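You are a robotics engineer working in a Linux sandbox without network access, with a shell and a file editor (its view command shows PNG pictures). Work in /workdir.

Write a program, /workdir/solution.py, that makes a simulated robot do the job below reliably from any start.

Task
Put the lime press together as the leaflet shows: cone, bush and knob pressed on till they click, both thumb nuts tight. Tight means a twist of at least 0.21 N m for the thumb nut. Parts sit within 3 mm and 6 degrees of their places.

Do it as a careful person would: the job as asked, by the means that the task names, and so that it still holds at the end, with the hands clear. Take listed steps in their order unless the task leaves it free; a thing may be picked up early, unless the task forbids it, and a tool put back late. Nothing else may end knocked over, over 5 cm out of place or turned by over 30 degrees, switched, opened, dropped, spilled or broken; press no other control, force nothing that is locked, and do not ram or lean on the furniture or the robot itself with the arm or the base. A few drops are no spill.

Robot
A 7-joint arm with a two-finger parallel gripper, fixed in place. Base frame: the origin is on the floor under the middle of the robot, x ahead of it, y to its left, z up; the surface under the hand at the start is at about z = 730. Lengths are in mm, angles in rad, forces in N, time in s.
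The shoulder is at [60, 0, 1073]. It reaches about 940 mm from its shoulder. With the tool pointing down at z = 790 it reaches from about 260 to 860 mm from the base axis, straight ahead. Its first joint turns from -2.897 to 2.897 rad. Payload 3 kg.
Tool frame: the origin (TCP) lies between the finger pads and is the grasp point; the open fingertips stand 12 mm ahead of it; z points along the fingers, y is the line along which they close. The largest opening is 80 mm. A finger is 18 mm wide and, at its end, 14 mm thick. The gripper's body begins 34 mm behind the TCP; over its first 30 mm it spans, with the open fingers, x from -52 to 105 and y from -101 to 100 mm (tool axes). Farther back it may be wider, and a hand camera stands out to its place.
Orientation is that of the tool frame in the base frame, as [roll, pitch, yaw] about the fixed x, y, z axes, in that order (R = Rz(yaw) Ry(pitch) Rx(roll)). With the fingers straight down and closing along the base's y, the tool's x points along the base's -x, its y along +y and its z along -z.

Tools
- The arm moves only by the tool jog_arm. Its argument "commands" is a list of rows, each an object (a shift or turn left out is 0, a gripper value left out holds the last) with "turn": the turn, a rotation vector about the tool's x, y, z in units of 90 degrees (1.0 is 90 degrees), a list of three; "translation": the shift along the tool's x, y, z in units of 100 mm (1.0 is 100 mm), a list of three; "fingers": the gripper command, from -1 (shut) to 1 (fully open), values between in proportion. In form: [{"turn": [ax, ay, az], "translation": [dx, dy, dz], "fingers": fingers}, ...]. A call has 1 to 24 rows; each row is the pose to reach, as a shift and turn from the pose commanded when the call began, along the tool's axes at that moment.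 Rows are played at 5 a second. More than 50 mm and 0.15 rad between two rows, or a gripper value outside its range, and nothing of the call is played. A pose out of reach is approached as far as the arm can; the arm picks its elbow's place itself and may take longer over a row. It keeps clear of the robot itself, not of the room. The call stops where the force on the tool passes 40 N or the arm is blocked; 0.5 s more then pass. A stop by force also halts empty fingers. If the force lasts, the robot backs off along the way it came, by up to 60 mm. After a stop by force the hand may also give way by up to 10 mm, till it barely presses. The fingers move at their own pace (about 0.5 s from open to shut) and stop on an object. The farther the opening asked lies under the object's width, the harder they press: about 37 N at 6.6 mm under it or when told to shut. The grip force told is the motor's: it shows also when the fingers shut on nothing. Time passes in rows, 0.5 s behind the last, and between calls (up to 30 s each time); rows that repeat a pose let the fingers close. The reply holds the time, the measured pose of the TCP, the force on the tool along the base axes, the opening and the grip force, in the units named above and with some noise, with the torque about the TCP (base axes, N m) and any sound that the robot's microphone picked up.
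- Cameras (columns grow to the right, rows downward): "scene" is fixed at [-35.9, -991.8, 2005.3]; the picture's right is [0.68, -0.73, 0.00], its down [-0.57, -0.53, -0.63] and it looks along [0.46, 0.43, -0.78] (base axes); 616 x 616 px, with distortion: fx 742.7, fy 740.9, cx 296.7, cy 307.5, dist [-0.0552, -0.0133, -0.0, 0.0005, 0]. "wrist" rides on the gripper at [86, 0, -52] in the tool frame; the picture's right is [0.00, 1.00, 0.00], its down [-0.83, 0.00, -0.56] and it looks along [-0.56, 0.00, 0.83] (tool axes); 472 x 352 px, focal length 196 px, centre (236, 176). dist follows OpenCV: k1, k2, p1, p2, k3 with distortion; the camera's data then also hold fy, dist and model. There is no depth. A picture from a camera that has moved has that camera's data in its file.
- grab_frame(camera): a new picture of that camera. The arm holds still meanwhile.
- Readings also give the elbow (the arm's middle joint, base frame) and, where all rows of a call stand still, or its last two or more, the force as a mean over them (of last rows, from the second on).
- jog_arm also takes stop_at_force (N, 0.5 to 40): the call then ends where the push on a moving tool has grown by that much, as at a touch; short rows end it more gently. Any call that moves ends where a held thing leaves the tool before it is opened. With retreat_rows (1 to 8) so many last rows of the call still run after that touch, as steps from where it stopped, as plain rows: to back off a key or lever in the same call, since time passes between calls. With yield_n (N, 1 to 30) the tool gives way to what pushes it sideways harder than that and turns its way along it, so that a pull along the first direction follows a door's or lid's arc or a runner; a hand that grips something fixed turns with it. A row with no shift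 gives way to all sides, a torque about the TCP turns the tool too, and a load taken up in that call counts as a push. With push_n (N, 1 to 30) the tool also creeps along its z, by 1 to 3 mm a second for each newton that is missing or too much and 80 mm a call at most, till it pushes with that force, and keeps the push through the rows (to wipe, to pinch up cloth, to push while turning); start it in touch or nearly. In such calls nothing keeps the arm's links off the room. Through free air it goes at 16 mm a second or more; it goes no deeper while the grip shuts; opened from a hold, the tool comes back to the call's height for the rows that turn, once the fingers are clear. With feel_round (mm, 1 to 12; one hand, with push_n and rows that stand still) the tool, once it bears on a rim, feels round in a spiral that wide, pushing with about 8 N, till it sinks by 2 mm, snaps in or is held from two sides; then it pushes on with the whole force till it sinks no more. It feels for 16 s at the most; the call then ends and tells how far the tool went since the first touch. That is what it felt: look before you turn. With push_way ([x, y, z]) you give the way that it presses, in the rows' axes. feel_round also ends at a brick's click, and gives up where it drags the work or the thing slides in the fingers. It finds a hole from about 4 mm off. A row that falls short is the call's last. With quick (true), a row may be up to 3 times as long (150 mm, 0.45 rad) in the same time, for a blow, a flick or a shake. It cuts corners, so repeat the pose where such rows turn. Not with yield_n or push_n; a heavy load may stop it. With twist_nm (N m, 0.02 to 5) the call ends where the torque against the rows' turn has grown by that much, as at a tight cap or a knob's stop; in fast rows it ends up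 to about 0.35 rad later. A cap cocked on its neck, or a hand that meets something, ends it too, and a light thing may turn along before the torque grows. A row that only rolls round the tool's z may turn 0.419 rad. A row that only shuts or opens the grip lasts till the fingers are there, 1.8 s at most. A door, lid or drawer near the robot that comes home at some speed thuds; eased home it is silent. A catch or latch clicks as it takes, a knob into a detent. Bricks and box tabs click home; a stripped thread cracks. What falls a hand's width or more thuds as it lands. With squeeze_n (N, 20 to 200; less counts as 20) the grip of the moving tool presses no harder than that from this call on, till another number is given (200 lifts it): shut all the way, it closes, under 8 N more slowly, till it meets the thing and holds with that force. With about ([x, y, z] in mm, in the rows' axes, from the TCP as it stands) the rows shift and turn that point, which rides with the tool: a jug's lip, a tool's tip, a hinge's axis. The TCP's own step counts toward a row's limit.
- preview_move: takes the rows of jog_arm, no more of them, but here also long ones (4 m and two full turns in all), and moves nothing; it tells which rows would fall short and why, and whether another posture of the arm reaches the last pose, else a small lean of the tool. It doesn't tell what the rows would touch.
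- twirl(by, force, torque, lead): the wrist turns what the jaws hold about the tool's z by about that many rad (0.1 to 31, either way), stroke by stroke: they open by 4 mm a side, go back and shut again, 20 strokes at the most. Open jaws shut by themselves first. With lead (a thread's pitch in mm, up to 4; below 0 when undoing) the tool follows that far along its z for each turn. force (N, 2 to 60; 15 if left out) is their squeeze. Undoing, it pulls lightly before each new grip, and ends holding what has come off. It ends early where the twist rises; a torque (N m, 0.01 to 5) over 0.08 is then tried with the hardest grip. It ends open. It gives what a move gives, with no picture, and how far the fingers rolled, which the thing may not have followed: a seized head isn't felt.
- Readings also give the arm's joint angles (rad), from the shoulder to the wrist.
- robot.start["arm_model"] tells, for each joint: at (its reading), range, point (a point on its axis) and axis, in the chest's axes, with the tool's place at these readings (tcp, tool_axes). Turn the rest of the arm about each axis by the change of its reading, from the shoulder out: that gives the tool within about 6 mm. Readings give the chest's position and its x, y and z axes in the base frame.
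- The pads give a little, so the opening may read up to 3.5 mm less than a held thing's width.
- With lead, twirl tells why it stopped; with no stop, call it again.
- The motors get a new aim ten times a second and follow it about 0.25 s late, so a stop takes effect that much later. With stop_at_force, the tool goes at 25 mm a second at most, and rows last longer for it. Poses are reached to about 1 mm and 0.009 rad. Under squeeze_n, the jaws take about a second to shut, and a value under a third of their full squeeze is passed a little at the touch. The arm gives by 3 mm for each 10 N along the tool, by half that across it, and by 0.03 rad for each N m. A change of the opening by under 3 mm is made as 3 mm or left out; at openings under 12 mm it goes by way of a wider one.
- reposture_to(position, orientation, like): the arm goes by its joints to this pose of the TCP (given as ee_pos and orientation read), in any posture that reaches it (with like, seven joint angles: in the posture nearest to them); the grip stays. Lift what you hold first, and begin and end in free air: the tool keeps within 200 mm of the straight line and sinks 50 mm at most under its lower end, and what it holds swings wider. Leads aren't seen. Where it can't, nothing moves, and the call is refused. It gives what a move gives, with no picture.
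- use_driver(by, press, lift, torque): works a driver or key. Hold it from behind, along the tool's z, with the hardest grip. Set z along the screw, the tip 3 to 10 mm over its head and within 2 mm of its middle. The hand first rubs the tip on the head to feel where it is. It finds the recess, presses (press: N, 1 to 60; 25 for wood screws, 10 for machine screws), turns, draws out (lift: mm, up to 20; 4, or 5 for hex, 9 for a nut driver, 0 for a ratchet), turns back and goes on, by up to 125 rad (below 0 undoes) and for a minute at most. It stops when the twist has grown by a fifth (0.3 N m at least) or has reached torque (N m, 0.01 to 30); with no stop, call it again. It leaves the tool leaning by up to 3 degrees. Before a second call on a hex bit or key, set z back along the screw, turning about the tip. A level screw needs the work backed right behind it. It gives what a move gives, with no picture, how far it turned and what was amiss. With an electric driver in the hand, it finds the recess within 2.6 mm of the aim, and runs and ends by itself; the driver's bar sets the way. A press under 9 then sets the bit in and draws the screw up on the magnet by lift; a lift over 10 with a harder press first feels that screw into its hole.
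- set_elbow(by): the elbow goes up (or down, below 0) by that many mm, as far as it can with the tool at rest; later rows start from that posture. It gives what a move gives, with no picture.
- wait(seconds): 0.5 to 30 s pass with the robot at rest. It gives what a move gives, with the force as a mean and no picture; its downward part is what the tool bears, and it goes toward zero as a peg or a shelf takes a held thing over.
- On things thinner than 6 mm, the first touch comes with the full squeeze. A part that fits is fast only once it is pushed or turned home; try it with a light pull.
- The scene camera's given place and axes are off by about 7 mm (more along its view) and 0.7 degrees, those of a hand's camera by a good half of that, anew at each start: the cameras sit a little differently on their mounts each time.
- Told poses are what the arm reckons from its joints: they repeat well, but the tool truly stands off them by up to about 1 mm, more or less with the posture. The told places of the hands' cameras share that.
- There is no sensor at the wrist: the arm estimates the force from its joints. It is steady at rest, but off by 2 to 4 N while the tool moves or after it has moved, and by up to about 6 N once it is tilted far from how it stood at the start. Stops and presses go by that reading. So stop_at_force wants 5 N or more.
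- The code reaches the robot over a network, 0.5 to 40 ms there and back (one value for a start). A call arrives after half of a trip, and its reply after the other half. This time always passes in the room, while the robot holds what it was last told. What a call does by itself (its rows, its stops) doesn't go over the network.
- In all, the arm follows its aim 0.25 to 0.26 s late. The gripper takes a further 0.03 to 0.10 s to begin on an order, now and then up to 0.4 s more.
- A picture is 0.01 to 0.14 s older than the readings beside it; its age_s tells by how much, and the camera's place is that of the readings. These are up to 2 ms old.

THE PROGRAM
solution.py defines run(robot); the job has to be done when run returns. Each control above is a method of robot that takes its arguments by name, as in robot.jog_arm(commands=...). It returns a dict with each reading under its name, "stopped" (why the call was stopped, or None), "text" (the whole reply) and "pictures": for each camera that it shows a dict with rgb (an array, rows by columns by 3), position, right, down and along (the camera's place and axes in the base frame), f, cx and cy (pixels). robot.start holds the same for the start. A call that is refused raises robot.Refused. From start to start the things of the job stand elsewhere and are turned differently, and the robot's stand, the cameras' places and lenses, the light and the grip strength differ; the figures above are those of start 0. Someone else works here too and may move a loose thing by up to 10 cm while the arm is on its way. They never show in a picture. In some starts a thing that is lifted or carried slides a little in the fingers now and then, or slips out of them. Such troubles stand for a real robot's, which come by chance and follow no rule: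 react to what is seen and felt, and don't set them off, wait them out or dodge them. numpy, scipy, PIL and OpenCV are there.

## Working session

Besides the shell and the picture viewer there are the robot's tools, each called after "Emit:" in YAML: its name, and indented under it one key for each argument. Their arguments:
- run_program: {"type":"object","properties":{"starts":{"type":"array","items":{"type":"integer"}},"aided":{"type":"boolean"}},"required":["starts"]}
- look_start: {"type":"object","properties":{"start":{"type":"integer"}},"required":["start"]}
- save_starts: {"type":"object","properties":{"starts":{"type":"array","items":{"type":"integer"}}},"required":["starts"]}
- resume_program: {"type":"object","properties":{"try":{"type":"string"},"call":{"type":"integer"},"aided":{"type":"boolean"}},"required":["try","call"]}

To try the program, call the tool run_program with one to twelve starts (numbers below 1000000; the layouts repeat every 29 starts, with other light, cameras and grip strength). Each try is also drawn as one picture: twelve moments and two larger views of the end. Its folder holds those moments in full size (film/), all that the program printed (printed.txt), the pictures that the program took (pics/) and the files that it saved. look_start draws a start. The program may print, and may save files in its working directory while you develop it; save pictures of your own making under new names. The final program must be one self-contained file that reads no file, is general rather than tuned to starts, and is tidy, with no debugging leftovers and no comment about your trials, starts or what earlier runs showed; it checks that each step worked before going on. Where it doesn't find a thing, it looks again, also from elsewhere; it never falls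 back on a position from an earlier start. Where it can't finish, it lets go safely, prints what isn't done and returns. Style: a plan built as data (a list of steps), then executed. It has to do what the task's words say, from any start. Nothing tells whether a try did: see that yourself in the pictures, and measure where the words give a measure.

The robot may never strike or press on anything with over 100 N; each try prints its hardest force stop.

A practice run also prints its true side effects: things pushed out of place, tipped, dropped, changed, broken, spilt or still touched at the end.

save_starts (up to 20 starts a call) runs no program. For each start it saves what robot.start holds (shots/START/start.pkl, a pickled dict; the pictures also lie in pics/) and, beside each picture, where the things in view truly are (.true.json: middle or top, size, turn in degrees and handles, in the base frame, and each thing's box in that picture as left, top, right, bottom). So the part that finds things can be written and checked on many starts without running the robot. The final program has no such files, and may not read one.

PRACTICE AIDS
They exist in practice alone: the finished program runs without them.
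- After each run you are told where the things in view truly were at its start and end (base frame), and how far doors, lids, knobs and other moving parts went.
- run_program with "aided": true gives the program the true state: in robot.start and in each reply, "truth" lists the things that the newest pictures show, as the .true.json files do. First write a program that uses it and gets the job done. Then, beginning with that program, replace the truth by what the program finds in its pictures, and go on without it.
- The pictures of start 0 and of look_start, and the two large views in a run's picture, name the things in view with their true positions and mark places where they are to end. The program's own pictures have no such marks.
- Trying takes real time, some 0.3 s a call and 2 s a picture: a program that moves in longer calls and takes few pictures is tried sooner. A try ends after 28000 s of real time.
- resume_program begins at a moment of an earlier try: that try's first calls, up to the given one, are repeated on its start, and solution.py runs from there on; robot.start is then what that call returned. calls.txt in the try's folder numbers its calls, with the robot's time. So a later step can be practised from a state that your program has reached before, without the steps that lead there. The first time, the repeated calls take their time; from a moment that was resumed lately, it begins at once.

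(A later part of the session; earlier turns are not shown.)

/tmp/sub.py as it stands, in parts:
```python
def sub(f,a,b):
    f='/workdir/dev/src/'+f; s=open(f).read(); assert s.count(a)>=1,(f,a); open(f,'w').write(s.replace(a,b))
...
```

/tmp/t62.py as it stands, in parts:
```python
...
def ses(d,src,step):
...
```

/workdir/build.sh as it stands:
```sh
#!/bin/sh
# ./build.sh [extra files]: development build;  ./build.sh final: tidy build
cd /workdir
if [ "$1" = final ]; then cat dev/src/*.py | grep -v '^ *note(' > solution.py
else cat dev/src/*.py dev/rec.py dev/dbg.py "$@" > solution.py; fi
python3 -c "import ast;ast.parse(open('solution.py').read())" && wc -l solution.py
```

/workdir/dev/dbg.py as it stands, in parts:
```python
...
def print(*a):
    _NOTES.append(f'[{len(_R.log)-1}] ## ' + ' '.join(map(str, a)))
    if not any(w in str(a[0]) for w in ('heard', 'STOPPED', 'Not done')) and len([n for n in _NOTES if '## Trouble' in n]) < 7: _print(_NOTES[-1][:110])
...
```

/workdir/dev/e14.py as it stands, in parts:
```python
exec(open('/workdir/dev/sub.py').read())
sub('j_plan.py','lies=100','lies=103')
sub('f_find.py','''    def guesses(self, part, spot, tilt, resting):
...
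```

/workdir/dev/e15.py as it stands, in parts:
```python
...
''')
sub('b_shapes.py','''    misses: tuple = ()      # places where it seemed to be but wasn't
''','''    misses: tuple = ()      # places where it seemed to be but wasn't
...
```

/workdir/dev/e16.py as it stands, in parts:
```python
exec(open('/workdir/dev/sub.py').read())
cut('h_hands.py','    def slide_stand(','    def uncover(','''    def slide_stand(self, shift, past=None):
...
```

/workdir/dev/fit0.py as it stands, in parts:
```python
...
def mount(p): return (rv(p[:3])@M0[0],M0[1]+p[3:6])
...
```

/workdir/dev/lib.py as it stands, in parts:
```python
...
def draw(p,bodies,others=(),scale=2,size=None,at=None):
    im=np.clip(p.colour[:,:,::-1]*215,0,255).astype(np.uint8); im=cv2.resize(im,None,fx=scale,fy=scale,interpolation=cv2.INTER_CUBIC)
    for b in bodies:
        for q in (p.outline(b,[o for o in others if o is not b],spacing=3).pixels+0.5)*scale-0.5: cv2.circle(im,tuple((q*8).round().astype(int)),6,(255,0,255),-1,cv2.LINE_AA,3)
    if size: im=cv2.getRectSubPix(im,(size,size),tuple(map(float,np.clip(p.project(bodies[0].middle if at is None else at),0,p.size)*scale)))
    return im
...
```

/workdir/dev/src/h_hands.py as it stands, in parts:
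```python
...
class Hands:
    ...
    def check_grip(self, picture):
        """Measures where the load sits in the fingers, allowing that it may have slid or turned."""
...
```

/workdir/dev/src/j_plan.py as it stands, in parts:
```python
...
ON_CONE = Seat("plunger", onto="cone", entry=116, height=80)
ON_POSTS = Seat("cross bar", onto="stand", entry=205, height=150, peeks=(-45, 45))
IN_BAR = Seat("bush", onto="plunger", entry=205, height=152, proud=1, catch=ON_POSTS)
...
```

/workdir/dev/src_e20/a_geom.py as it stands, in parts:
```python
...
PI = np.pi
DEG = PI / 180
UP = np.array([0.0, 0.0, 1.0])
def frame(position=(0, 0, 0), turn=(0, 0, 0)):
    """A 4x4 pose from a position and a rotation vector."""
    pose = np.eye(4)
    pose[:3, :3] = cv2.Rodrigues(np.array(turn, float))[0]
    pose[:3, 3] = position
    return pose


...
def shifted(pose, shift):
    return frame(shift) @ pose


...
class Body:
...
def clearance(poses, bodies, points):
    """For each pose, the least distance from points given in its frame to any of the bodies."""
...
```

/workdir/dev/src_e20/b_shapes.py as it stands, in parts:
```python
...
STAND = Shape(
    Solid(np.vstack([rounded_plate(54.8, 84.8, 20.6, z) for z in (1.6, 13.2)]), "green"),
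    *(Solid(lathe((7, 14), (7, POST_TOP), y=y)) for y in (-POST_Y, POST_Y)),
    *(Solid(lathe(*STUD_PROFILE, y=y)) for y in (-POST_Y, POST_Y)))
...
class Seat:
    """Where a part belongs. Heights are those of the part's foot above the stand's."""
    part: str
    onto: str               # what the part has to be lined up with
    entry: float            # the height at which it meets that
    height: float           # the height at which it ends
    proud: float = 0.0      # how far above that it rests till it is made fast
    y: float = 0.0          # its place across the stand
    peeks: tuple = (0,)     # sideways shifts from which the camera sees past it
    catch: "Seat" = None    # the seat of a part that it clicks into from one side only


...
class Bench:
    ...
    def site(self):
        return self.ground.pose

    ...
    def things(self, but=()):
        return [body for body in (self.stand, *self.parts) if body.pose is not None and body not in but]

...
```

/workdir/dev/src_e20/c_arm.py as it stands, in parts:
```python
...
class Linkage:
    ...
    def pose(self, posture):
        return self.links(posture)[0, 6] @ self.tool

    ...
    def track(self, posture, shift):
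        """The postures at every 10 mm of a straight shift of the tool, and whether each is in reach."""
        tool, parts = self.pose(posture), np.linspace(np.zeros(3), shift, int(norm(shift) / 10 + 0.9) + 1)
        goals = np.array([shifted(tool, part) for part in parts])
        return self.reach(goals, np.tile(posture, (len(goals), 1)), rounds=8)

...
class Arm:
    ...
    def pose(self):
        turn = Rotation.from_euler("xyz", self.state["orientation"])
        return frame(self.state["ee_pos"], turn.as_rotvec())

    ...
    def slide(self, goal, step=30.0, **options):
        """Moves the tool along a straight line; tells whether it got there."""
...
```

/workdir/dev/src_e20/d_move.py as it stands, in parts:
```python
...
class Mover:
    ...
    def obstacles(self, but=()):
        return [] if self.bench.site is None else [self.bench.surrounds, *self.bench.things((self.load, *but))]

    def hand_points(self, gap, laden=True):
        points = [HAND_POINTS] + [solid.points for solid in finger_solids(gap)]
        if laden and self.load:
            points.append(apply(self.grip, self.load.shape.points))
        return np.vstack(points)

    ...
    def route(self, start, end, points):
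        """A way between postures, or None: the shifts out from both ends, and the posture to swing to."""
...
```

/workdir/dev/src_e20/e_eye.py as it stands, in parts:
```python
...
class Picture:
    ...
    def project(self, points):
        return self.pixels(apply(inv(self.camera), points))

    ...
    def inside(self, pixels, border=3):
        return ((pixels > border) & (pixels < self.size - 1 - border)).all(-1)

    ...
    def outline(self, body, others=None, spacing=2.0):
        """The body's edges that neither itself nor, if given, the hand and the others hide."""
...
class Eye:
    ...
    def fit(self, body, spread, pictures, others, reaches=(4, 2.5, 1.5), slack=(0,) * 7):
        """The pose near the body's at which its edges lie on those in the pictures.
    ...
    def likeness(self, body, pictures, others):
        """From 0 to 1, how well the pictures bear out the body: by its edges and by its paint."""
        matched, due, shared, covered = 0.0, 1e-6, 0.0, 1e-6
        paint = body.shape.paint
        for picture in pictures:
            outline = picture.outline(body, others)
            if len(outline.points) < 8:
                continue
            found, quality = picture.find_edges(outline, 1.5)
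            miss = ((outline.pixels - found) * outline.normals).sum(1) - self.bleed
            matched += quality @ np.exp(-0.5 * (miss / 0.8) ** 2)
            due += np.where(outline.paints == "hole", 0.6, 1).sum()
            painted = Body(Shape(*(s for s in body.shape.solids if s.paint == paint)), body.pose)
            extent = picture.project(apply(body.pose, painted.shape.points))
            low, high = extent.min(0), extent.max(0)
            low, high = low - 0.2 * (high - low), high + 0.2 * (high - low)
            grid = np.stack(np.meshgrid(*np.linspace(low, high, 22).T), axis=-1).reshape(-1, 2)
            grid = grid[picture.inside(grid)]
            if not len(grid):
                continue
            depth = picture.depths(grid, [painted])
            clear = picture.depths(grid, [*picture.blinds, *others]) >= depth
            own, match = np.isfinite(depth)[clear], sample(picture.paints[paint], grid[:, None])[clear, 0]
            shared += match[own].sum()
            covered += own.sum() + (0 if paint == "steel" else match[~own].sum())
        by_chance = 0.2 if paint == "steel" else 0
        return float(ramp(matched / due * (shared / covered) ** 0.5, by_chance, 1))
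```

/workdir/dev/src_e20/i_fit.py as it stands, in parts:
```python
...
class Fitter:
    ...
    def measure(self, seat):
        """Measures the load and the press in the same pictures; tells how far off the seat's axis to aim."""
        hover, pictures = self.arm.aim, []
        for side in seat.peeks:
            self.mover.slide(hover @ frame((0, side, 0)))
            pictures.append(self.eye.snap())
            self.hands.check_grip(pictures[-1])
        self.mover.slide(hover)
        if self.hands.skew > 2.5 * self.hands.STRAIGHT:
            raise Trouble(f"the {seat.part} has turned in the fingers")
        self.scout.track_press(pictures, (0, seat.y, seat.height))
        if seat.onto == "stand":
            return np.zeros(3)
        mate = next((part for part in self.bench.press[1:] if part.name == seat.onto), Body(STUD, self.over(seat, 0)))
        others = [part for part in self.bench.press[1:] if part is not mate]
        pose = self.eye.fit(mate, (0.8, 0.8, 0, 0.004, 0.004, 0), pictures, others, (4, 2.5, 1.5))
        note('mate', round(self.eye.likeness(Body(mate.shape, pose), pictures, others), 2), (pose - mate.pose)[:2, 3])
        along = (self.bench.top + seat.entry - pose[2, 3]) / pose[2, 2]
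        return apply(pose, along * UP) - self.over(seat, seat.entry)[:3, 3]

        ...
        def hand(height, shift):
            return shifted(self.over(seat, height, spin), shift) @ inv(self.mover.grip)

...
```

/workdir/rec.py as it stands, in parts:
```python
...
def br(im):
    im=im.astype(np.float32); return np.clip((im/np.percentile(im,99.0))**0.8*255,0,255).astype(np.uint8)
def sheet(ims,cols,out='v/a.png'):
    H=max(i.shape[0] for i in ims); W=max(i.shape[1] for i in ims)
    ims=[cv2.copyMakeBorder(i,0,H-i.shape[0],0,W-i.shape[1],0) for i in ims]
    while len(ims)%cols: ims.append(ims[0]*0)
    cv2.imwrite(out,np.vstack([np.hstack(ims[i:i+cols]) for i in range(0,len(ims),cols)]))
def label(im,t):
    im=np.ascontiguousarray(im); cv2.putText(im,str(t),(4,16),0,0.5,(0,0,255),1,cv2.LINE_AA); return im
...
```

```bash
cd /workdir; cut -c1-220 runs/075_start1096/notes.txt | head -75; echo; cut -c1-200 runs/075_start1073/notes.txt | awk -F'[][]' '$2>440 && $2<560'
```

```text
[3] bench 0.68
[28] find cross bar 0.7 [683.  351.4 747.6] t0
[28] find sieve 0.53 [269.8 640.6 751.5] t0
[28] find cone 0.8 [398.  454.1 760.1] t0
[28] find knob 0.78 [410.7 224.6 745.5] t180
[28] find bush 0.78 [641.  188.1 752.4] t0
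[28] find plunger 0.62 [335.  711.9 804.7] t0
[28] find cup 0.49 [362.1 826.5 769.9] t0
[28] find thumb nut 0.77 [431.9 359.2 750.5] t0
[28] find thumb nut 0.68 [752.9 263.2 750.3] t0
[35] inspect cup 0.65 [362.3 825.8 771.7] t0
[40] hover 0.42 [-0.35  0.24  0.  ] cost 4.41 lean 35
[43] gap 57.2
[46] stage [379.53 564.18 790.2 ] cost 1.89 tilt 0
[58] inspect cup 0.8 [381.9 567.3 771.7] t0
[61] hover 0.64 [ 0.22 -0.72  0.  ] cost 0.09 lean 0
[64] gap 57.2
[66] grip [0.47 0.42 0.48 0.11 0.1  0.15] [-0.16 -0.   46.26  0.23] [-0.64 -0.01 45.86 -0.18]
[69] line up 60 drop 0 cost 0.02
[74] insert [0. 0.] short by 0.4 [0.3, 0.2, 1.1]
[84] sits cup [0.57 0.57] 0.8 [550.7 482.1 785.9] t1
[90] inspect sieve 0.73 [270.8 639.3 754.5] t0
[93] hover 0.81 [-0.17  0.18  0.  ] cost 0.09 lean 0
[96] gap 56.5
[101] line up -45 drop 0 cost 0.19
[102] mate 0.29 [-0.44  0.23]
[104] mate 0.15 [-1.22  0.47]
[106] insert [-2.67  0.35] short by 0.3 [1.8, 1.0, 1.9]
[113] sits sieve [0.76 0.78] 0.3 [551.6 482.9 819.6] t2
[120] inspect cone 0.82 [397.6 454.2 760.3] t0
[123] hover 0.77 [0.39 0.31 0.  ] cost 0.08 lean 0
[126] gap 35.0
[128] grip [0.52 0.49 0.55 0.55 0.55 0.05 0.04] [ 0.17 -0.   17.35 -0.11] [ 0.63 -0.06 16.62  0.32]
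[131] line up 30 drop 6 cost 2.56
[132] mate 0.85 [-0.62 -0.4 ]
[134] mate 0.87 [-0.49 -0.55]
[136] insert [-0.67 -0.24] short by 0.2 [1.2, 1.0, 0.3]
[143] sits cone [0.48 0.59] 0.5 [551.8 482.9 843. ] t4
[145] hover 0.45 [-1.09 -0.1   0.  ] cost 0.35 lean 0
[151] ##   [151] heard snap in jog_arm
[151] pressed 869.9 [-1.9, -3.3, 18.2] True
[158] inspect plunger 0.77 [334.8 711.8 804.6] t0
[161] hover 0.77 [-0.47 -0.1   0.  ] cost 0.01 lean 0
[164] gap 9.5
[169] line up -45 drop 0 cost 0.02
[170] mate 0.47 [0.02 0.5 ]
[173] insert [-1.29  0.85] short by -0.0 [0.8, 2.4, 1.2]
[180] sits plunger [0.61 0.62] 0.1 [552.1 482.3 884.8] t0
[184] inspect cross bar 0.87 [683.2 351.4 748.2] t0
[188] hover 0.73 [-0.12  0.02  0.  ] cost 0.11 lean 0
[191] gap 31.8
[196] line up -90 drop 10 cost 3.48
[198] grip [0.56 0.56 0.63 0.63] [-0.28  0.07 12.65 -0.11] [-0.24 -0.02 13.09 -0.19]
[201] ## Trouble: the stand isn't where it was
[203] stage [254.7  566.6  755.74] cost 0.75 tilt 0
[217] stock 0.62 0.63 [-0.24 -0.06]
[221] sits plunger [0.64 0.65] 0.3 [551.8 482.  884.4] t0
[225] inspect cross bar 0.87 [254.4 566.5 748.3] t0
[228] hover 0.69 [0.3  0.03 0.  ] cost 0.1 lean 0
[231] gap 31.8
[236] line up 90 drop 9 cost 3.24
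[241] ## Trouble: the stand isn't where it was
[243] stage [255.27 566.67 756.2 ] cost 0.76 tilt 0
[259] stock 0.67 0.67 [-0.29 -0.47]
[264] sits plunger [0.62 0.62] 0.1 [552.2 482.2 884.2] t0
[268] inspect cross bar 0.87 [254.4 566.7 747.9] t0
[271] hover 0.69 [0.74 0.09 0.  ] cost 0.1 lean 0
[274] gap 31.8
[276] grip [0.58 0.56 0.63 0.63] [ 0.23  0.   12.85 -0.17] [ 0.01 -0.01 13.2  -0.24]
[279] line up -90 drop 9 cost 4.2
[284] ## Trouble: the stand isn't where it was
[286] stage [254.97 566.64 755.85] cost 0.75 tilt 0
[300] stock 0.66 0.66 [-0.06 -0.3 ]
[304] sits plunger [0.62 0.62] 0.1 [552.1 482.1 884.3] t0
[308] inspect cross bar 0.88 [254.4 566.1 748.2] t0

[441] proof stopped in row 6: the torque grew by the amount asked; the commanded pose is now the measured one [-0.01, -0.16, -0.3] 28.7
[446] proof stopped in row 6: the torque grew by the amount asked; the commanded pose is now the measured one [0.21, 0.01, -0.28] 28.7
[453] sits thumb nut [0.71 0.71] 0.5 [681.6 -31.9 912.1] t2
[457] inspect knob 0.77 [ 517.8 -399.5  757.3] t0
[460] hover 0.81 [ 0.29 -0.32  0.  ] cost 0.07 lean 0
[463] gap 36.7
[467] ##   [467] STOPPED reposture_to: the held thing left the tool; the commanded pose is now the measured one F=[0.9, 2.8, 1.5] p=[670.1, -165.9, 981.1]
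[467] ##   [467] heard thud in reposture_to
[467] ## Trouble: the knob slipped out of the fingers
[476] stock 0.71 0.71 [-0.37  0.1 ]
[476] find knob 0.02 [ 606.  -598.4  783.5] t46
[480] sits knob [0. 0.] 0.0 [681.4 -99.6 953. ] t0
[487] find knob 0.2 [ 753.6 -612.   726.1] t62
[500] find knob 0.12 [ 751.5 -595.1  724. ] t11
[508] find knob 0.11 [ 691.1 -518.2  806.6] t141
[515] find knob 0.15 [ 753.5 -612.5  726.2] t71
[526] find knob 0.05 [ 686.  -462.7  840.8] t56
[537] find knob 0.13 [ 755.  -595.9  723.3] t26
[545] find knob 0.22 [ 753.5 -612.5  725.9] t62
[545] ## Trouble: the knob can't be found
[557] stock 0.74 0.74 [-0.01 -0.08]
[557] find knob 0.09 [ 644.9 -525.7  867. ] t150
```

```bash
cd /workdir; cat dev/lib.py | cut -c1-220; cat > /tmp/t80.py <<'EOF'
exec(open('/tmp/t62.py').read().split("if __name__")[0])
f,L,pic,idx=ses('runs/075_start1096','075_start1096',5)
I=[i for i in idx if 195<i<203]; print(I)
P=[pic(i) for i in I]
ims=[cv2.resize(br(L[i][2]['pictures']['wrist']['rgb'])[:,:,::-1].copy(),None,fx=1.5,fy=1.5,interpolation=cv2.INTER_CUBIC) for i in I[:2]]
cv2.imwrite('v/a.png',np.hstack(ims))
print([p.grain for p in P])
EOF
python3 /tmp/t80.py
```

```text
import glob, sys, time, pickle
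sys.path.insert(0,'/workdir')
for _f in sorted(glob.glob('/workdir/dev/src/*.py')): exec(compile(open(_f).read(),_f,'exec'))
from rec import load, br, sheet, label
np.set_printoptions(precision=2,suppress=True,linewidth=170)
SH={'steel juice cup':CUP,'pip sieve':SIEVE,'ribbed cone':CONE,'plunger':PLUNGER,'cross bar':BAR,'guide bush':BUSH,'thumb nut':NUT,'push knob':KNOB}
class FakeRobot:
    def __init__(s,start): s.start=start
def replay(d,keep=None):
    L=load(d); arm=Arm(FakeRobot(L[0][2])); eye=Eye(arm); P=[]; gap=80
    for i,(n,kw,e,tag) in enumerate(L):
        gap=e.get('finger_gap',gap)
        if n=='grab_frame' and 'wrist' in e['pictures'] and (keep is None or tag in keep):
            p=Picture(e['pictures']['wrist'],eye,gap); p.tag=tag; p.i=i; p.truth=e.get('truth'); p.gap=gap; P.append(p)
    return L,eye,P
def draw(p,bodies,others=(),scale=2,size=None,at=None):
    im=np.clip(p.colour[:,:,::-1]*215,0,255).astype(np.uint8); im=cv2.resize(im,None,fx=scale,fy=scale,interpolation=cv2.INTER_CUBIC)
    for b in bodies:
        for q in (p.outline(b,[o for o in others if o is not b],spacing=3).pixels+0.5)*scale-0.5: cv2.circle(im,tuple((q*8).round().astype(int)),6,(255,0,255),-1,cv2.LINE_AA,3)
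    if size: im=cv2.getRectSubPix(im,(size,size),tuple(map(float,np.clip(p.project(bodies[0].middle if at is None else at),0,p.size)*scale)))
    return im
STANDS={0:(682,-100,0),1:(588.4,446.9,45),3:(588.4,446.9,45),5:(517.7,517.6,45),7:(682,-50,0),9:(682,-150,0),15:(682,0,0),19:(682,-50,0),20:(623.7,482.2,45),23:(553,482.2,45),25:(732,-50,0),27:(411.6,-553,-45)}
def calib(s,tags=('first','survey','cal'),z=.01,keep=None):
    L,eye,P=replay(f'runs/017_start{s}',keep); x,y,a=STANDS[s]; s0=frame((x,y,742),a*DEG*UP)
    site=eye.fit(Body(STAND,s0),(10,10,0,0,0,.05),[p for p in P if p.tag in tags],[],reaches=(12,8,5,3,2,1.5,1.5),calibrate=True)
    return eye,P,site
def truths(P):
    d={}
    for p in P:
        for t in p.truth or []: d[(t['name'],tuple(t['centre']))]=t
    return list(d.values())
from scipy.spatial import cKDTree
def dimfit(build,dims,items,rounds=4,reach=2,verbose=True):
    """build(**dims)->Shape; dims name->(value,sd); items: (pictures, pose, others, placer, spread)"""
    names=list(dims); x0=np.array([dims[k][0] for k in names],float); sd=np.array([dims[k][1] for k in names],float); x=x0.copy(); poses=[it[1] for it in items]
    for r in range(rounds):
        mk=lambda x:build(**dict(zip(names,x))); sh=mk(x); shs=[mk(x+0.3*e) for e in np.eye(len(x))]; H=np.diag(1/sd**2); g=(x-x0)/sd**2; allm=[]
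        for k,(pics,_,others,placer,spread) in enumerate(items):
            eye=pics[0].eye; poses[k]=T=eye.fit(Body(sh,poses[k]),spread,pics,others,reaches=(4,reach,1.5) if r==0 else (1.5,)); Js=[];ms=[];ws=[];Ps=[]
            for p in pics:
                o=p.outline(Body(sh,T),others)
                if len(o.points)<5: continue
                e,q=p.find_edges(o,reach); m=((o.pixels-e)*o.normals).sum(1)-eye.bleed*(o.paints!='hole'); J=[]
                for s2 in shs:
                    o2=p.outline(Body(s2,T),None,spacing=0.7); d,i=cKDTree(np.c_[o2.pixels,3*o2.normals]).query(np.c_[o.pixels,3*o.normals]); J.append(np.where(d<2,((o2.pixels[i]-o.pixels)*o.normals).sum(1)/0.3,0))
                Pj=[((p.project(apply(T@frame(0.01*s[:3],0.01*s[3:]),o.points))-o.pixels)*o.normals).sum(1)/0.01 for s in np.diag(np.array(spread)+1e-6)]
                Js.append(np.transpose(J+Pj)); ms.append(m); ws.append(3*q/(1+(m/0.5)**2)); allm+=list(m[q>.5])
            if not Js: continue
            J=np.vstack(Js); m=np.concatenate(ms); w=np.concatenate(ws); n=len(x); A=J.T*w@J; b=J.T@(w*m); Ai=inv(A[n:,n:]+np.eye(len(spread)))
            H+=A[:n,:n]-A[:n,n:]@Ai@A[n:,:n]; g+=b[:n]-A[:n,n:]@Ai@b[n:]
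        x=x-np.linalg.solve(H,g)
    if verbose: print({k:round(float(v),2) for k,v in zip(names,x)},'mad',round(float(np.median(np.abs(allm))),3))
    return mk(x),poses

def cached(s,keep=None):
    L,eye,P=replay(f'runs/017_start{s}',keep); eye.mount,eye.bleed,site,T=pickle.load(open('/workdir/dev/cal017.pkl','rb'))[s]
    return eye,P,site,T
def tbody(t): return Body(SH[t['name']],frame(np.array(t['centre'])-SH[t['name']].middle,t['yaw']*DEG*UP))
def kit():
    return {'push knob':[Part(KNOB,None,'KNOB',38,20,22)],'pip sieve':[Part(SIEVE,None,'SIEVE',58,16,22)],'cross bar':[Part(BAR,None,'BAR',32,8,16.5,round=False)],'ribbed cone':[Part(CONE,None,'CONE',36,12,19)],'guide bu
      'steel juice cup':[Part(CUP,None,'CUP',58,40,50)],'plunger':[Part(PLUNGER,None,'PLUNGER',10,100,108)],'thumb nut':[Part(NUT,None,'NUT',30,11,15),Part(NUT,None,'NUT',30,11,15)]}
def session(d):
    """replay a full run and recalibrate"""
    L=load(d); arm=Arm(FakeRobot(L[0][2])); eye=Eye(arm); gaps={}; gap=80
    for i,(n,kw,e,tag) in enumerate(L): gap=e.get('finger_gap',gap); gaps[i]=gap
    def pic(i):
        p=Picture(L[i][2]['pictures']['wrist'],eye,gaps[i]); p.truth=L[i][2].get('truth'); p.i=i; return p
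    idx=[i for i,l in enumerate(L) if l[0]=='grab_frame']; P=[pic(i) for i in idx[:12]]
    bench=Bench([]); l,pose=Finder(eye,bench).stand(P[:1])
    site=eye.calibrate(Body(STAND,pose),P)
    return L,eye,pic,site
def note(*a): pass
import json
def layout(s):
    """offline world of a layout from its truth"""
    start=pickle.load(open(f'/workdir/shots/{s}/start.pkl','rb')); T={}
    for f in glob.glob(f'/workdir/shots/{s}/pics/*.true.json'):
        d=json.load(open(f))
        for t in (d if isinstance(d,list) else d.get('things') or list(d.values())[0]): T[(t['name'],tuple(t['centre']))]=t
    return start,list(T.values())
STANDS.update({4:(588.4,446.9,45),6:(682,-50,0)})
def world(s):
    st,T=layout(s); x=[t for t in T if t['name']=='press stand']
    if x: x,y,a=*x[0]['centre'][:2],x[0]['yaw']+90
    elif s in STANDS: x,y,a=STANDS[s]
    else: return None
    bench=Bench([Part(pose=None,**e) for e in KIT]); bench.set_site(frame((x,y,742),a*DEG*UP)); mover=Mover(Arm(FakeRobot(st)),bench)
    for t in T:
        if t['name'] in SH:
            p=next(p for p in bench.parts if p.shape is SH[t['name']] and p.pose is None)
            p.pose=frame(t['centre'],t['yaw']*DEG*UP)@frame(turn=(t['tilt']*DEG,0,0))@frame(-p.shape.middle)
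    return Fitter(Hands(Scout(mover)))
STANDS.update({8:(588.4,446.9,45)})
def quick(d):
    """session with cached calibration"""
    L=load(d); arm=Arm(FakeRobot(L[0][2])); eye=Eye(arm); gaps={}; gap=80
    for i,(n,kw,e,tag) in enumerate(L): gap=e.get('finger_gap',gap); gaps[i]=gap
    def pic(i):
        p=Picture(L[i][2]['pictures']['wrist'],eye,gaps[i]); p.truth=L[i][2].get('truth'); p.i=i; p.gap=gaps[i]; return p
    eye.mount,eye.bleed,site=pickle.load(open('/tmp/cal.pkl','rb'))[d]
    return L,eye,pic,site,[i for i,l in enumerate(L) if l[0]=='grab_frame']
import re
def picks(name,runs=None,limit=14):
    """(eye, inspect pictures, hover picture, held picture, body) of straight picks of a part"""
    out=[]; shape=next(e['shape'] for e in KIT if e['name']==name)
    for d in runs or pickle.load(open('/tmp/cal.pkl','rb')):
        N=open(d+'/notes.txt').read().split('\n'); Q=None
        for k,l in enumerate(N):
            m=re.match(r'\[(\d+)\] inspect '+name+r' \S+ \[(.*?)\] t0 ',l)
            if not m or k+2>=len(N) or not re.match(r'\[\d+\] hover .* lean 0',N[k+1]) or '] gap' not in N[k+2]: continue
            Q=Q or quick(d); L,eye,pic,site,idx=Q; j=idx.index(int(m[1])); c=np.array(m[2].split(),float)
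            if abs(c[2]-742-shape.middle[2])>3: continue
            P=[pic(i) for i in idx[j-1:j+3]]; yaw=heading(P[2].hand[:3,0])
            out.append((eye,P[:2],P[2],P[3],Body(shape,frame((*c[:2],742),yaw*UP))))
            if len(out)>=limit: return out
    return out
[198, 200]
[0.008738694712519646, 0.007672603242099285]
```

View /workdir/v/a.png

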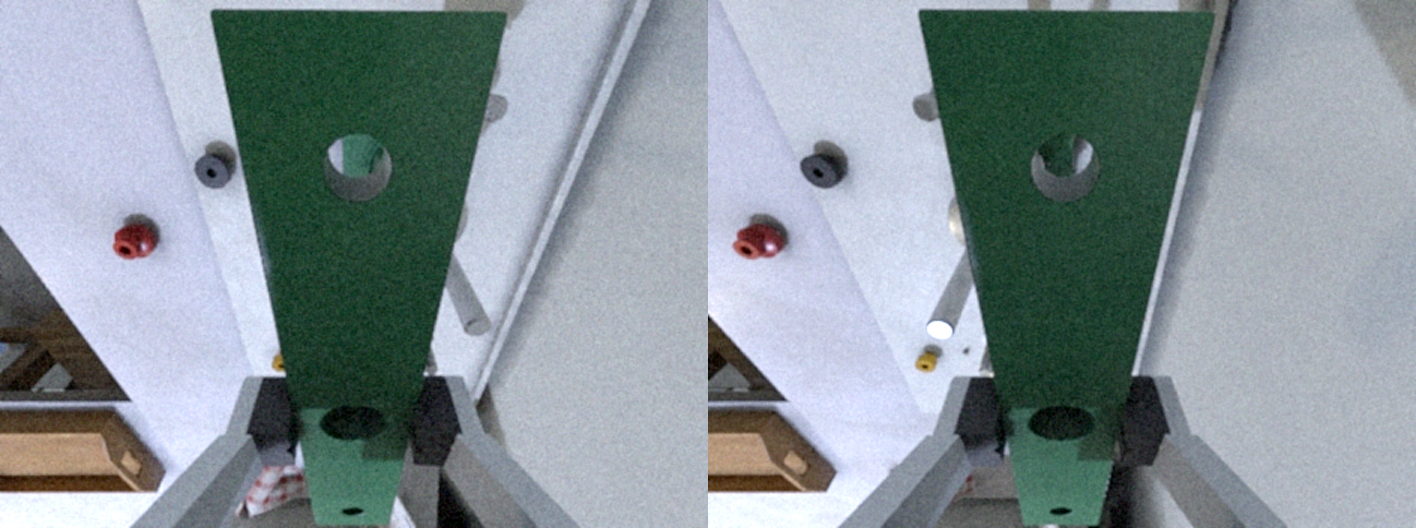

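```bash
cd /workdir; cat > /tmp/t81.py <<'EOF'
exec(open('/tmp/t62.py').read().split("if __name__")[0])
for d in sorted(glob.glob('runs/075_*'))+sorted(glob.glob('runs/064_*')):
    try: f,L,pic,idx=ses(d,d[5:],5)
    except Exception as e: print(d,e); continue
    N=open(d+'/notes.txt').read().split('\n'); k=next(k for k,l in enumerate(N) if 'sits plunger' in l)
    m=next(re.match(r'\[(\d+)\] line up',l) for l in N[k:] if 'line up' in l); I=[i for i in idx if i>int(m[1])][:2]
    P=[pic(i) for i in I]; bar=f.bench.parts[4]; f.mover.load=bar; f.mover.grip=frame((0,0,13.2),(0,PI,0))
    for p in P: f.hands.check_grip(p)
    stand=f.bench.stand; others=f.bench.things(but=[stand,bar]); eye=f.eye
    b=Body(STAND,eye.fit(stand,(.8,.8,.5,.002,.002,.01),P,others,(2,1.5,1.5)))
    o=[p.outline(b,others) for p in P]
    print(d[5:],round(eye.likeness(b,P,others),2),[(int((x.paints=='green').sum()),int((x.paints=='steel').sum())) for x in o],round(P[0].grain,4),eye.mount[:3,3],(b.pose-stand.pose)[:2,3], round(P[0].hand[2,3]))
EOF
python3 /tmp/t81.py
```

```text
075_start1073 0.53 [(63, 56), (85, 103)] 0.0052 [ 91.34  -4.92 -52.  ] [-0.14  0.14] 982
075_start1074 0.48 [(80, 79), (78, 73)] 0.0041 [ 91.68   0.23 -60.03] [ 0.08 -0.45] 983
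075_start1075 0.6 [(72, 43), (76, 67)] 0.0053 [ 88.7   -1.88 -56.46] [-0.3   0.01] 982
075_start1076 0.54 [(32, 36), (42, 64)] 0.0033 [ 87.11  -2.65 -58.  ] [0.19 0.14] 980
075_start1078 0.43 [(82, 86), (85, 98)] 0.0027 [ 93.24  -0.83 -52.29] [-0.2   0.22] 989
075_start1080 0.54 [(37, 54), (0, 30)] 0.0031 [ 83.03   1.83 -45.66] [ 0.41 -0.39] 983
075_start1081 0.43 [(43, 70), (0, 32)] 0.0039 [ 83.83   3.76 -51.66] [-0.56 -0.29] 983
075_start1091 0.54 [(0, 17), (35, 59)] 0.0038 [ 79.67  -3.64 -42.42] [0.06 0.01] 982
075_start1093 0.58 [(38, 67), (36, 60)] 0.0033 [ 83.45   1.26 -54.49] [-0.12 -0.01] 982
075_start1096 0.0 [(0, 27), (0, 30)] 0.0087 [ 80.33  -0.3  -39.9 ] [ 0.42 -0.37] 983
075_start1098 0.58 [(36, 60), (34, 48)] 0.0065 [ 84.61   1.32 -53.53] [0.15 0.02] 983
075_start1101 0.64 [(72, 53), (74, 52)] 0.0035 [ 87.92   0.62 -55.22] [0.24 0.01] 983
064_start1043 0.6 [(48, 84), (35, 52)] 0.0028 [ 85.47   4.3  -59.48] [0.01 0.03] 982
064_start1044 0.53 [(64, 44), (68, 51)] 0.0053 [ 85.9   -0.28 -50.57] [-0.2  -0.28] 982
064_start1045 0.56 [(79, 82), (79, 62)] 0.0029 [ 91.46   1.31 -51.55] [-0.11  0.09] 983
064_start1046 0.45 [(34, 27), (67, 79)] 0.0056 [ 86.17  -3.78 -51.34] [ 0.29 -0.31] 984
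runs/064_start1047 list index out of range
064_start1048 0.63 [(71, 59), (72, 43)] 0.0037 [ 86.62   1.87 -51.98] [0.   0.05] 983
064_start1049 0.47 [(33, 50), (25, 35)] 0.0036 [ 81.79   1.23 -46.69] [-1.15  0.26] 984
064_start1050 0.27 [(79, 61), (71, 37)] 0.0053 [ 87.6    2.85 -50.11] [0.16 0.13] 983
064_start1051 0.55 [(80, 87), (76, 49)] 0.0077 [ 90.91   3.85 -53.65] [0.23 0.08] 983
064_start1052 0.58 [(36, 48), (39, 56)] 0.0039 [ 83.67  -0.94 -56.73] [-0.11 -0.36] 982
064_start1056 0.63 [(74, 56), (74, 55)] 0.0029 [ 86.96   0.09 -47.46] [ 0.27 -0.17] 982
064_start1069 0.4 [(0, 36), (33, 50)] 0.0044 [ 81.62  -1.59 -47.03] [-0.25 -0.14] 982
```

```bash
cd /workdir; cat > /tmp/t82.py <<'EOF'
exec(open('/tmp/t62.py').read().split("if __name__")[0])
f,L,pic,idx=ses('runs/075_start1073','075_start1073',12)
c=np.array([739,-588,748.]); C=[]
for i in idx:
    if 468<i<560:
        p=pic(i); q=p.project(c)
        if p.inside(q,10): C.append((i,p))
print([i for i,_ in C])
ims=[label(draw(p,[],scale=3,size=330,at=c),str(i)) for i,p in C[:8]]
sheet(ims,4)
EOF
python3 /tmp/t82.py; ls runs/075_start1073/film | head -20
```

```text
[472, 474, 487, 495, 500, 504, 506, 515, 522, 524, 532, 537, 545, 553, 555, 559]
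00_0s.png
01_80s.png
02_116s.png
03_189s.png
04_264s.png
05_412s.png
06_674s.png
07_1094s.png
08_1287s.png
09_1595s.png
10_1870s.png
11_2219s.png
```

View /workdir/v/a.png

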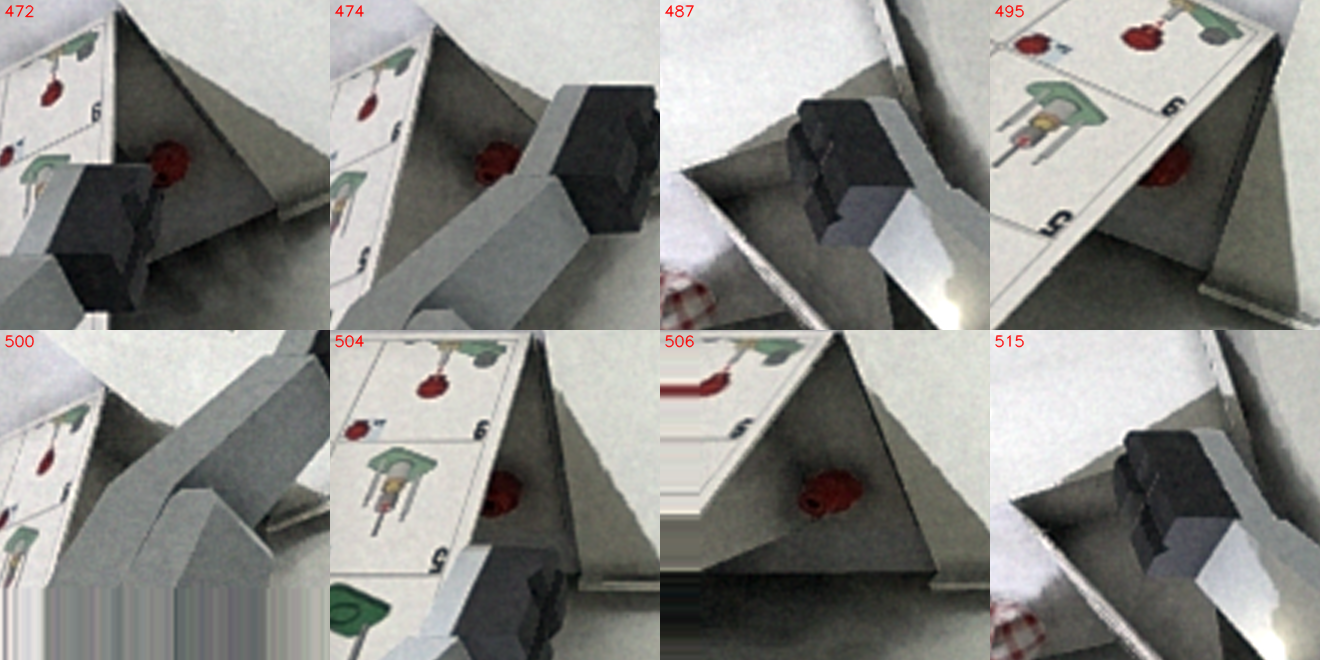

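```bash
cd /workdir; python3 - <<'EOF'
exec(open('/workdir/dev/sub.py').read())
sub('i_fit.py','''        for side in seat.peeks:
            self.mover.slide(hover @ frame((0, side, 0)))''','''        for peek in seat.peeks:
            self.mover.slide(shifted(hover, peek * self.bench.site[:3, 0]))''')
sub('b_shapes.py','# sideways shifts from which the camera sees past it','# shifts towards the wall from which the camera sees past it')
sub('j_plan.py','peeks=(-45, 45)','peeks=(-95, -50, 45)')
sub('e_eye.py','matched, due, shared, covered = 0.0, 1e-6, 0.0, 1e-6','matched, due, shared, covered = 0.0, 1e-6, 1.0, 2.0')
EOF
cut -c1-200 runs/075_start1098/notes.txt | awk -F'[][]' '$2>255 && $2<330'; awk '$1>=272 && $1<=296' runs/075_start1098/calls.txt | cut -c1-170
```

```text
[261] ##   [261] heard snap in jog_arm
[261] pressed 926.8 [-3.7, 2.6, 23.6] True
[268] inspect thumb nut 0.55 [ 848.5 -194.5  750.3] t0
[279] hover 0.72 [-0.7  0.3  0. ] cost 4.05 lean 56
[282] gap 28.7
[284] grip [0.43 0.37 0.41 0.41 0.41] [-12.54   0.    12.25 -55.69] [-12.01  -0.03  13.03 -55.69]
[285] grip [0.43 0.37 0.42 0.42 0.42] [-12.01  -0.03  13.03 -55.69] [-11.99  -0.09  13.06 -55.69]
[285] stage [611.51 156.64 759.9 ] cost 0.75 tilt 0
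[285] ## Trouble: there is no free way for the arm
[287] stage [611.47 156.66 759.9 ] cost 0.76 tilt 0
[287] ## Trouble: there is no free way for the arm
[289] grip [0.45 0.34 0.4  0.4  0.4 ] [-12.    -0.04  13.05 -55.69] [-12.01  -0.12  13.03 -55.69]
[289] stage [611.54 156.68 759.9 ] cost 0.77 tilt 0
[307] stock 0.7 0.69 [0.17 0.04]
[311] inspect thumb nut 0.46 [520.  -89.8 740.7] t29
[315] hover 0.42 [-0.58 -0.37  0.81] cost 2.39 lean 25
[318] gap 29.7
[320] grip [0.29 0.3  0.33 0.03 0.04] [ 3.29  0.   20.64 -0.05] [ 3.24  0.32 17.73 -0.39]
[325] line up 60 drop 0 cost 2.16
[326] grip [0.29 0.18 0.25 0.25 0.03] [ 3.24  0.32 17.73 -0.39] [ 2.81  0.15 17.73 -0.39]
[326] mate 0.91 [ 0.05 -0.1 ]
[328] insert [ 0.07 -0.11] short by 8.0 [-1.1, 1.1, 1.3]
[329] pushed 7.9 [-2.8, 1.6, 7.9]
272 398.4 s reposture_to
273 399.6 s reposture_to
274 400.7 s reposture_to
275 401.9 s reposture_to
276 403.1 s reposture_to
277 404.3 s reposture_to
278 405.5 s reposture_to
279 405.5 s grab_frame
280 406.3 s jog_arm
281 409.4 s jog_arm
282 410.3 s jog_arm
283 412.4 s jog_arm
284 412.4 s grab_frame
285 412.5 s grab_frame
286 415.7 s jog_arm
287 415.7 s grab_frame
288 418.7 s jog_arm
289 418.8 s grab_frame
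290 421.4 s jog_arm
291 423.4 s reposture_to
292 425.4 s reposture_to
293 427.5 s jog_arm
294 429.4 s jog_arm
295 430.1 s jog_arm
296 431.1 s jog_arm
```

```bash
cd /workdir; cat > /tmp/t83.py <<'EOF'
exec(open('/tmp/t62.py').read().split("if __name__")[0])
f,L,pic,idx=ses('runs/075_start1098','075_start1098',8)
m=f.mover; f.arm.state=L[283][2]; f.arm.aim=f.arm.pose; nut=min((p for p in f.bench.parts if 'nut' in p.name),key=lambda p:norm(p.middle-(849,-195,750)))
m.load=nut; m.grip=frame((-12,0,13),(0,PI-55.7*DEG,0))
q=f.arm.posture; print(q, inv(f.bench.site)@f.arm.pose)
pts=m.hand_points(f.arm.gap); B=m.ground+m.obstacles()
inward=(m.linkage.shoulder-m.linkage.pose(q)[:3,3])[:2]
for way in (UP,np.append(0.6*inward/norm(inward),0.8)):
    path,reached=m.linkage.track(q,300*way); print(reached.astype(int)); print(m.linkage.clearance(path,B,pts).round()); print(path[::5])
print(m.route(q,m.perch.posture,pts))
EOF
python3 /tmp/t83.py
```

```text
[-0.78  1.24  0.72  1.32  0.74  0.32  1.28] [[   0.49    0.5     0.72  113.12]
 [   0.28   -0.86    0.42 -146.05]
 [   0.83   -0.     -0.56   45.96]
 [   0.      0.      0.      1.  ]]
[1 1 1 1 1 1 1 1 1 1 1 1 1 1 1 1 1 1 1 1 1 1 1 1 1 1 1 1 1 1 1]
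[15. 12.  6.  3.  2.  2.  1.  2.  2.  3.  4.  5. 12. 21. 25. 25. 25. 25. 25. 25. 25. 25. 25. 25. 25. 25. 25. 25. 25. 25. 25.]
[[-0.78  1.24  0.72  1.32  0.74  0.32  1.28]
 [-0.8   1.12  0.71  1.39  0.75  0.33  1.34]
 [-0.81  1.01  0.71  1.44  0.76  0.36  1.4 ]
 [-0.81  0.91  0.7   1.48  0.75  0.4   1.48]
 [-0.81  0.82  0.68  1.49  0.74  0.44  1.56]
 [-0.81  0.74  0.66  1.48  0.72  0.5   1.64]
 [-0.79  0.67  0.64  1.45  0.7   0.57  1.73]]
[1 1 1 1 1 1 1 1 1 1 1 1 1 1 1 1 1 1 1 1 1 1 1 1 1 1 1 1 1 1 1]
[15. 12.  6.  2. -3. -5. -6. -3. -5. -5. -4. -1.  0. 10. 15. 12. 11. 12. 17. 23. 28. 30. 32. 38. 46. 54. 60. 60. 60. 60. 60.]
[[-0.78  1.24  0.72  1.32  0.74  0.32  1.28]
 [-0.89  1.1   0.79  1.53  0.8   0.26  1.23]
 [-0.99  0.98  0.86  1.71  0.86  0.23  1.21]
 [-1.1   0.85  0.94  1.86  0.92  0.22  1.2 ]
 [-1.21  0.73  1.03  1.98  0.97  0.23  1.2 ]
 [-1.34  0.59  1.14  2.09  1.04  0.28  1.22]
 [-1.52  0.43  1.29  2.19  1.11  0.36  1.24]]
None
```

```bash
cd /workdir; ./build.sh; cp -r dev/src dev/src_e21
```

```text
1943 solution.py
```

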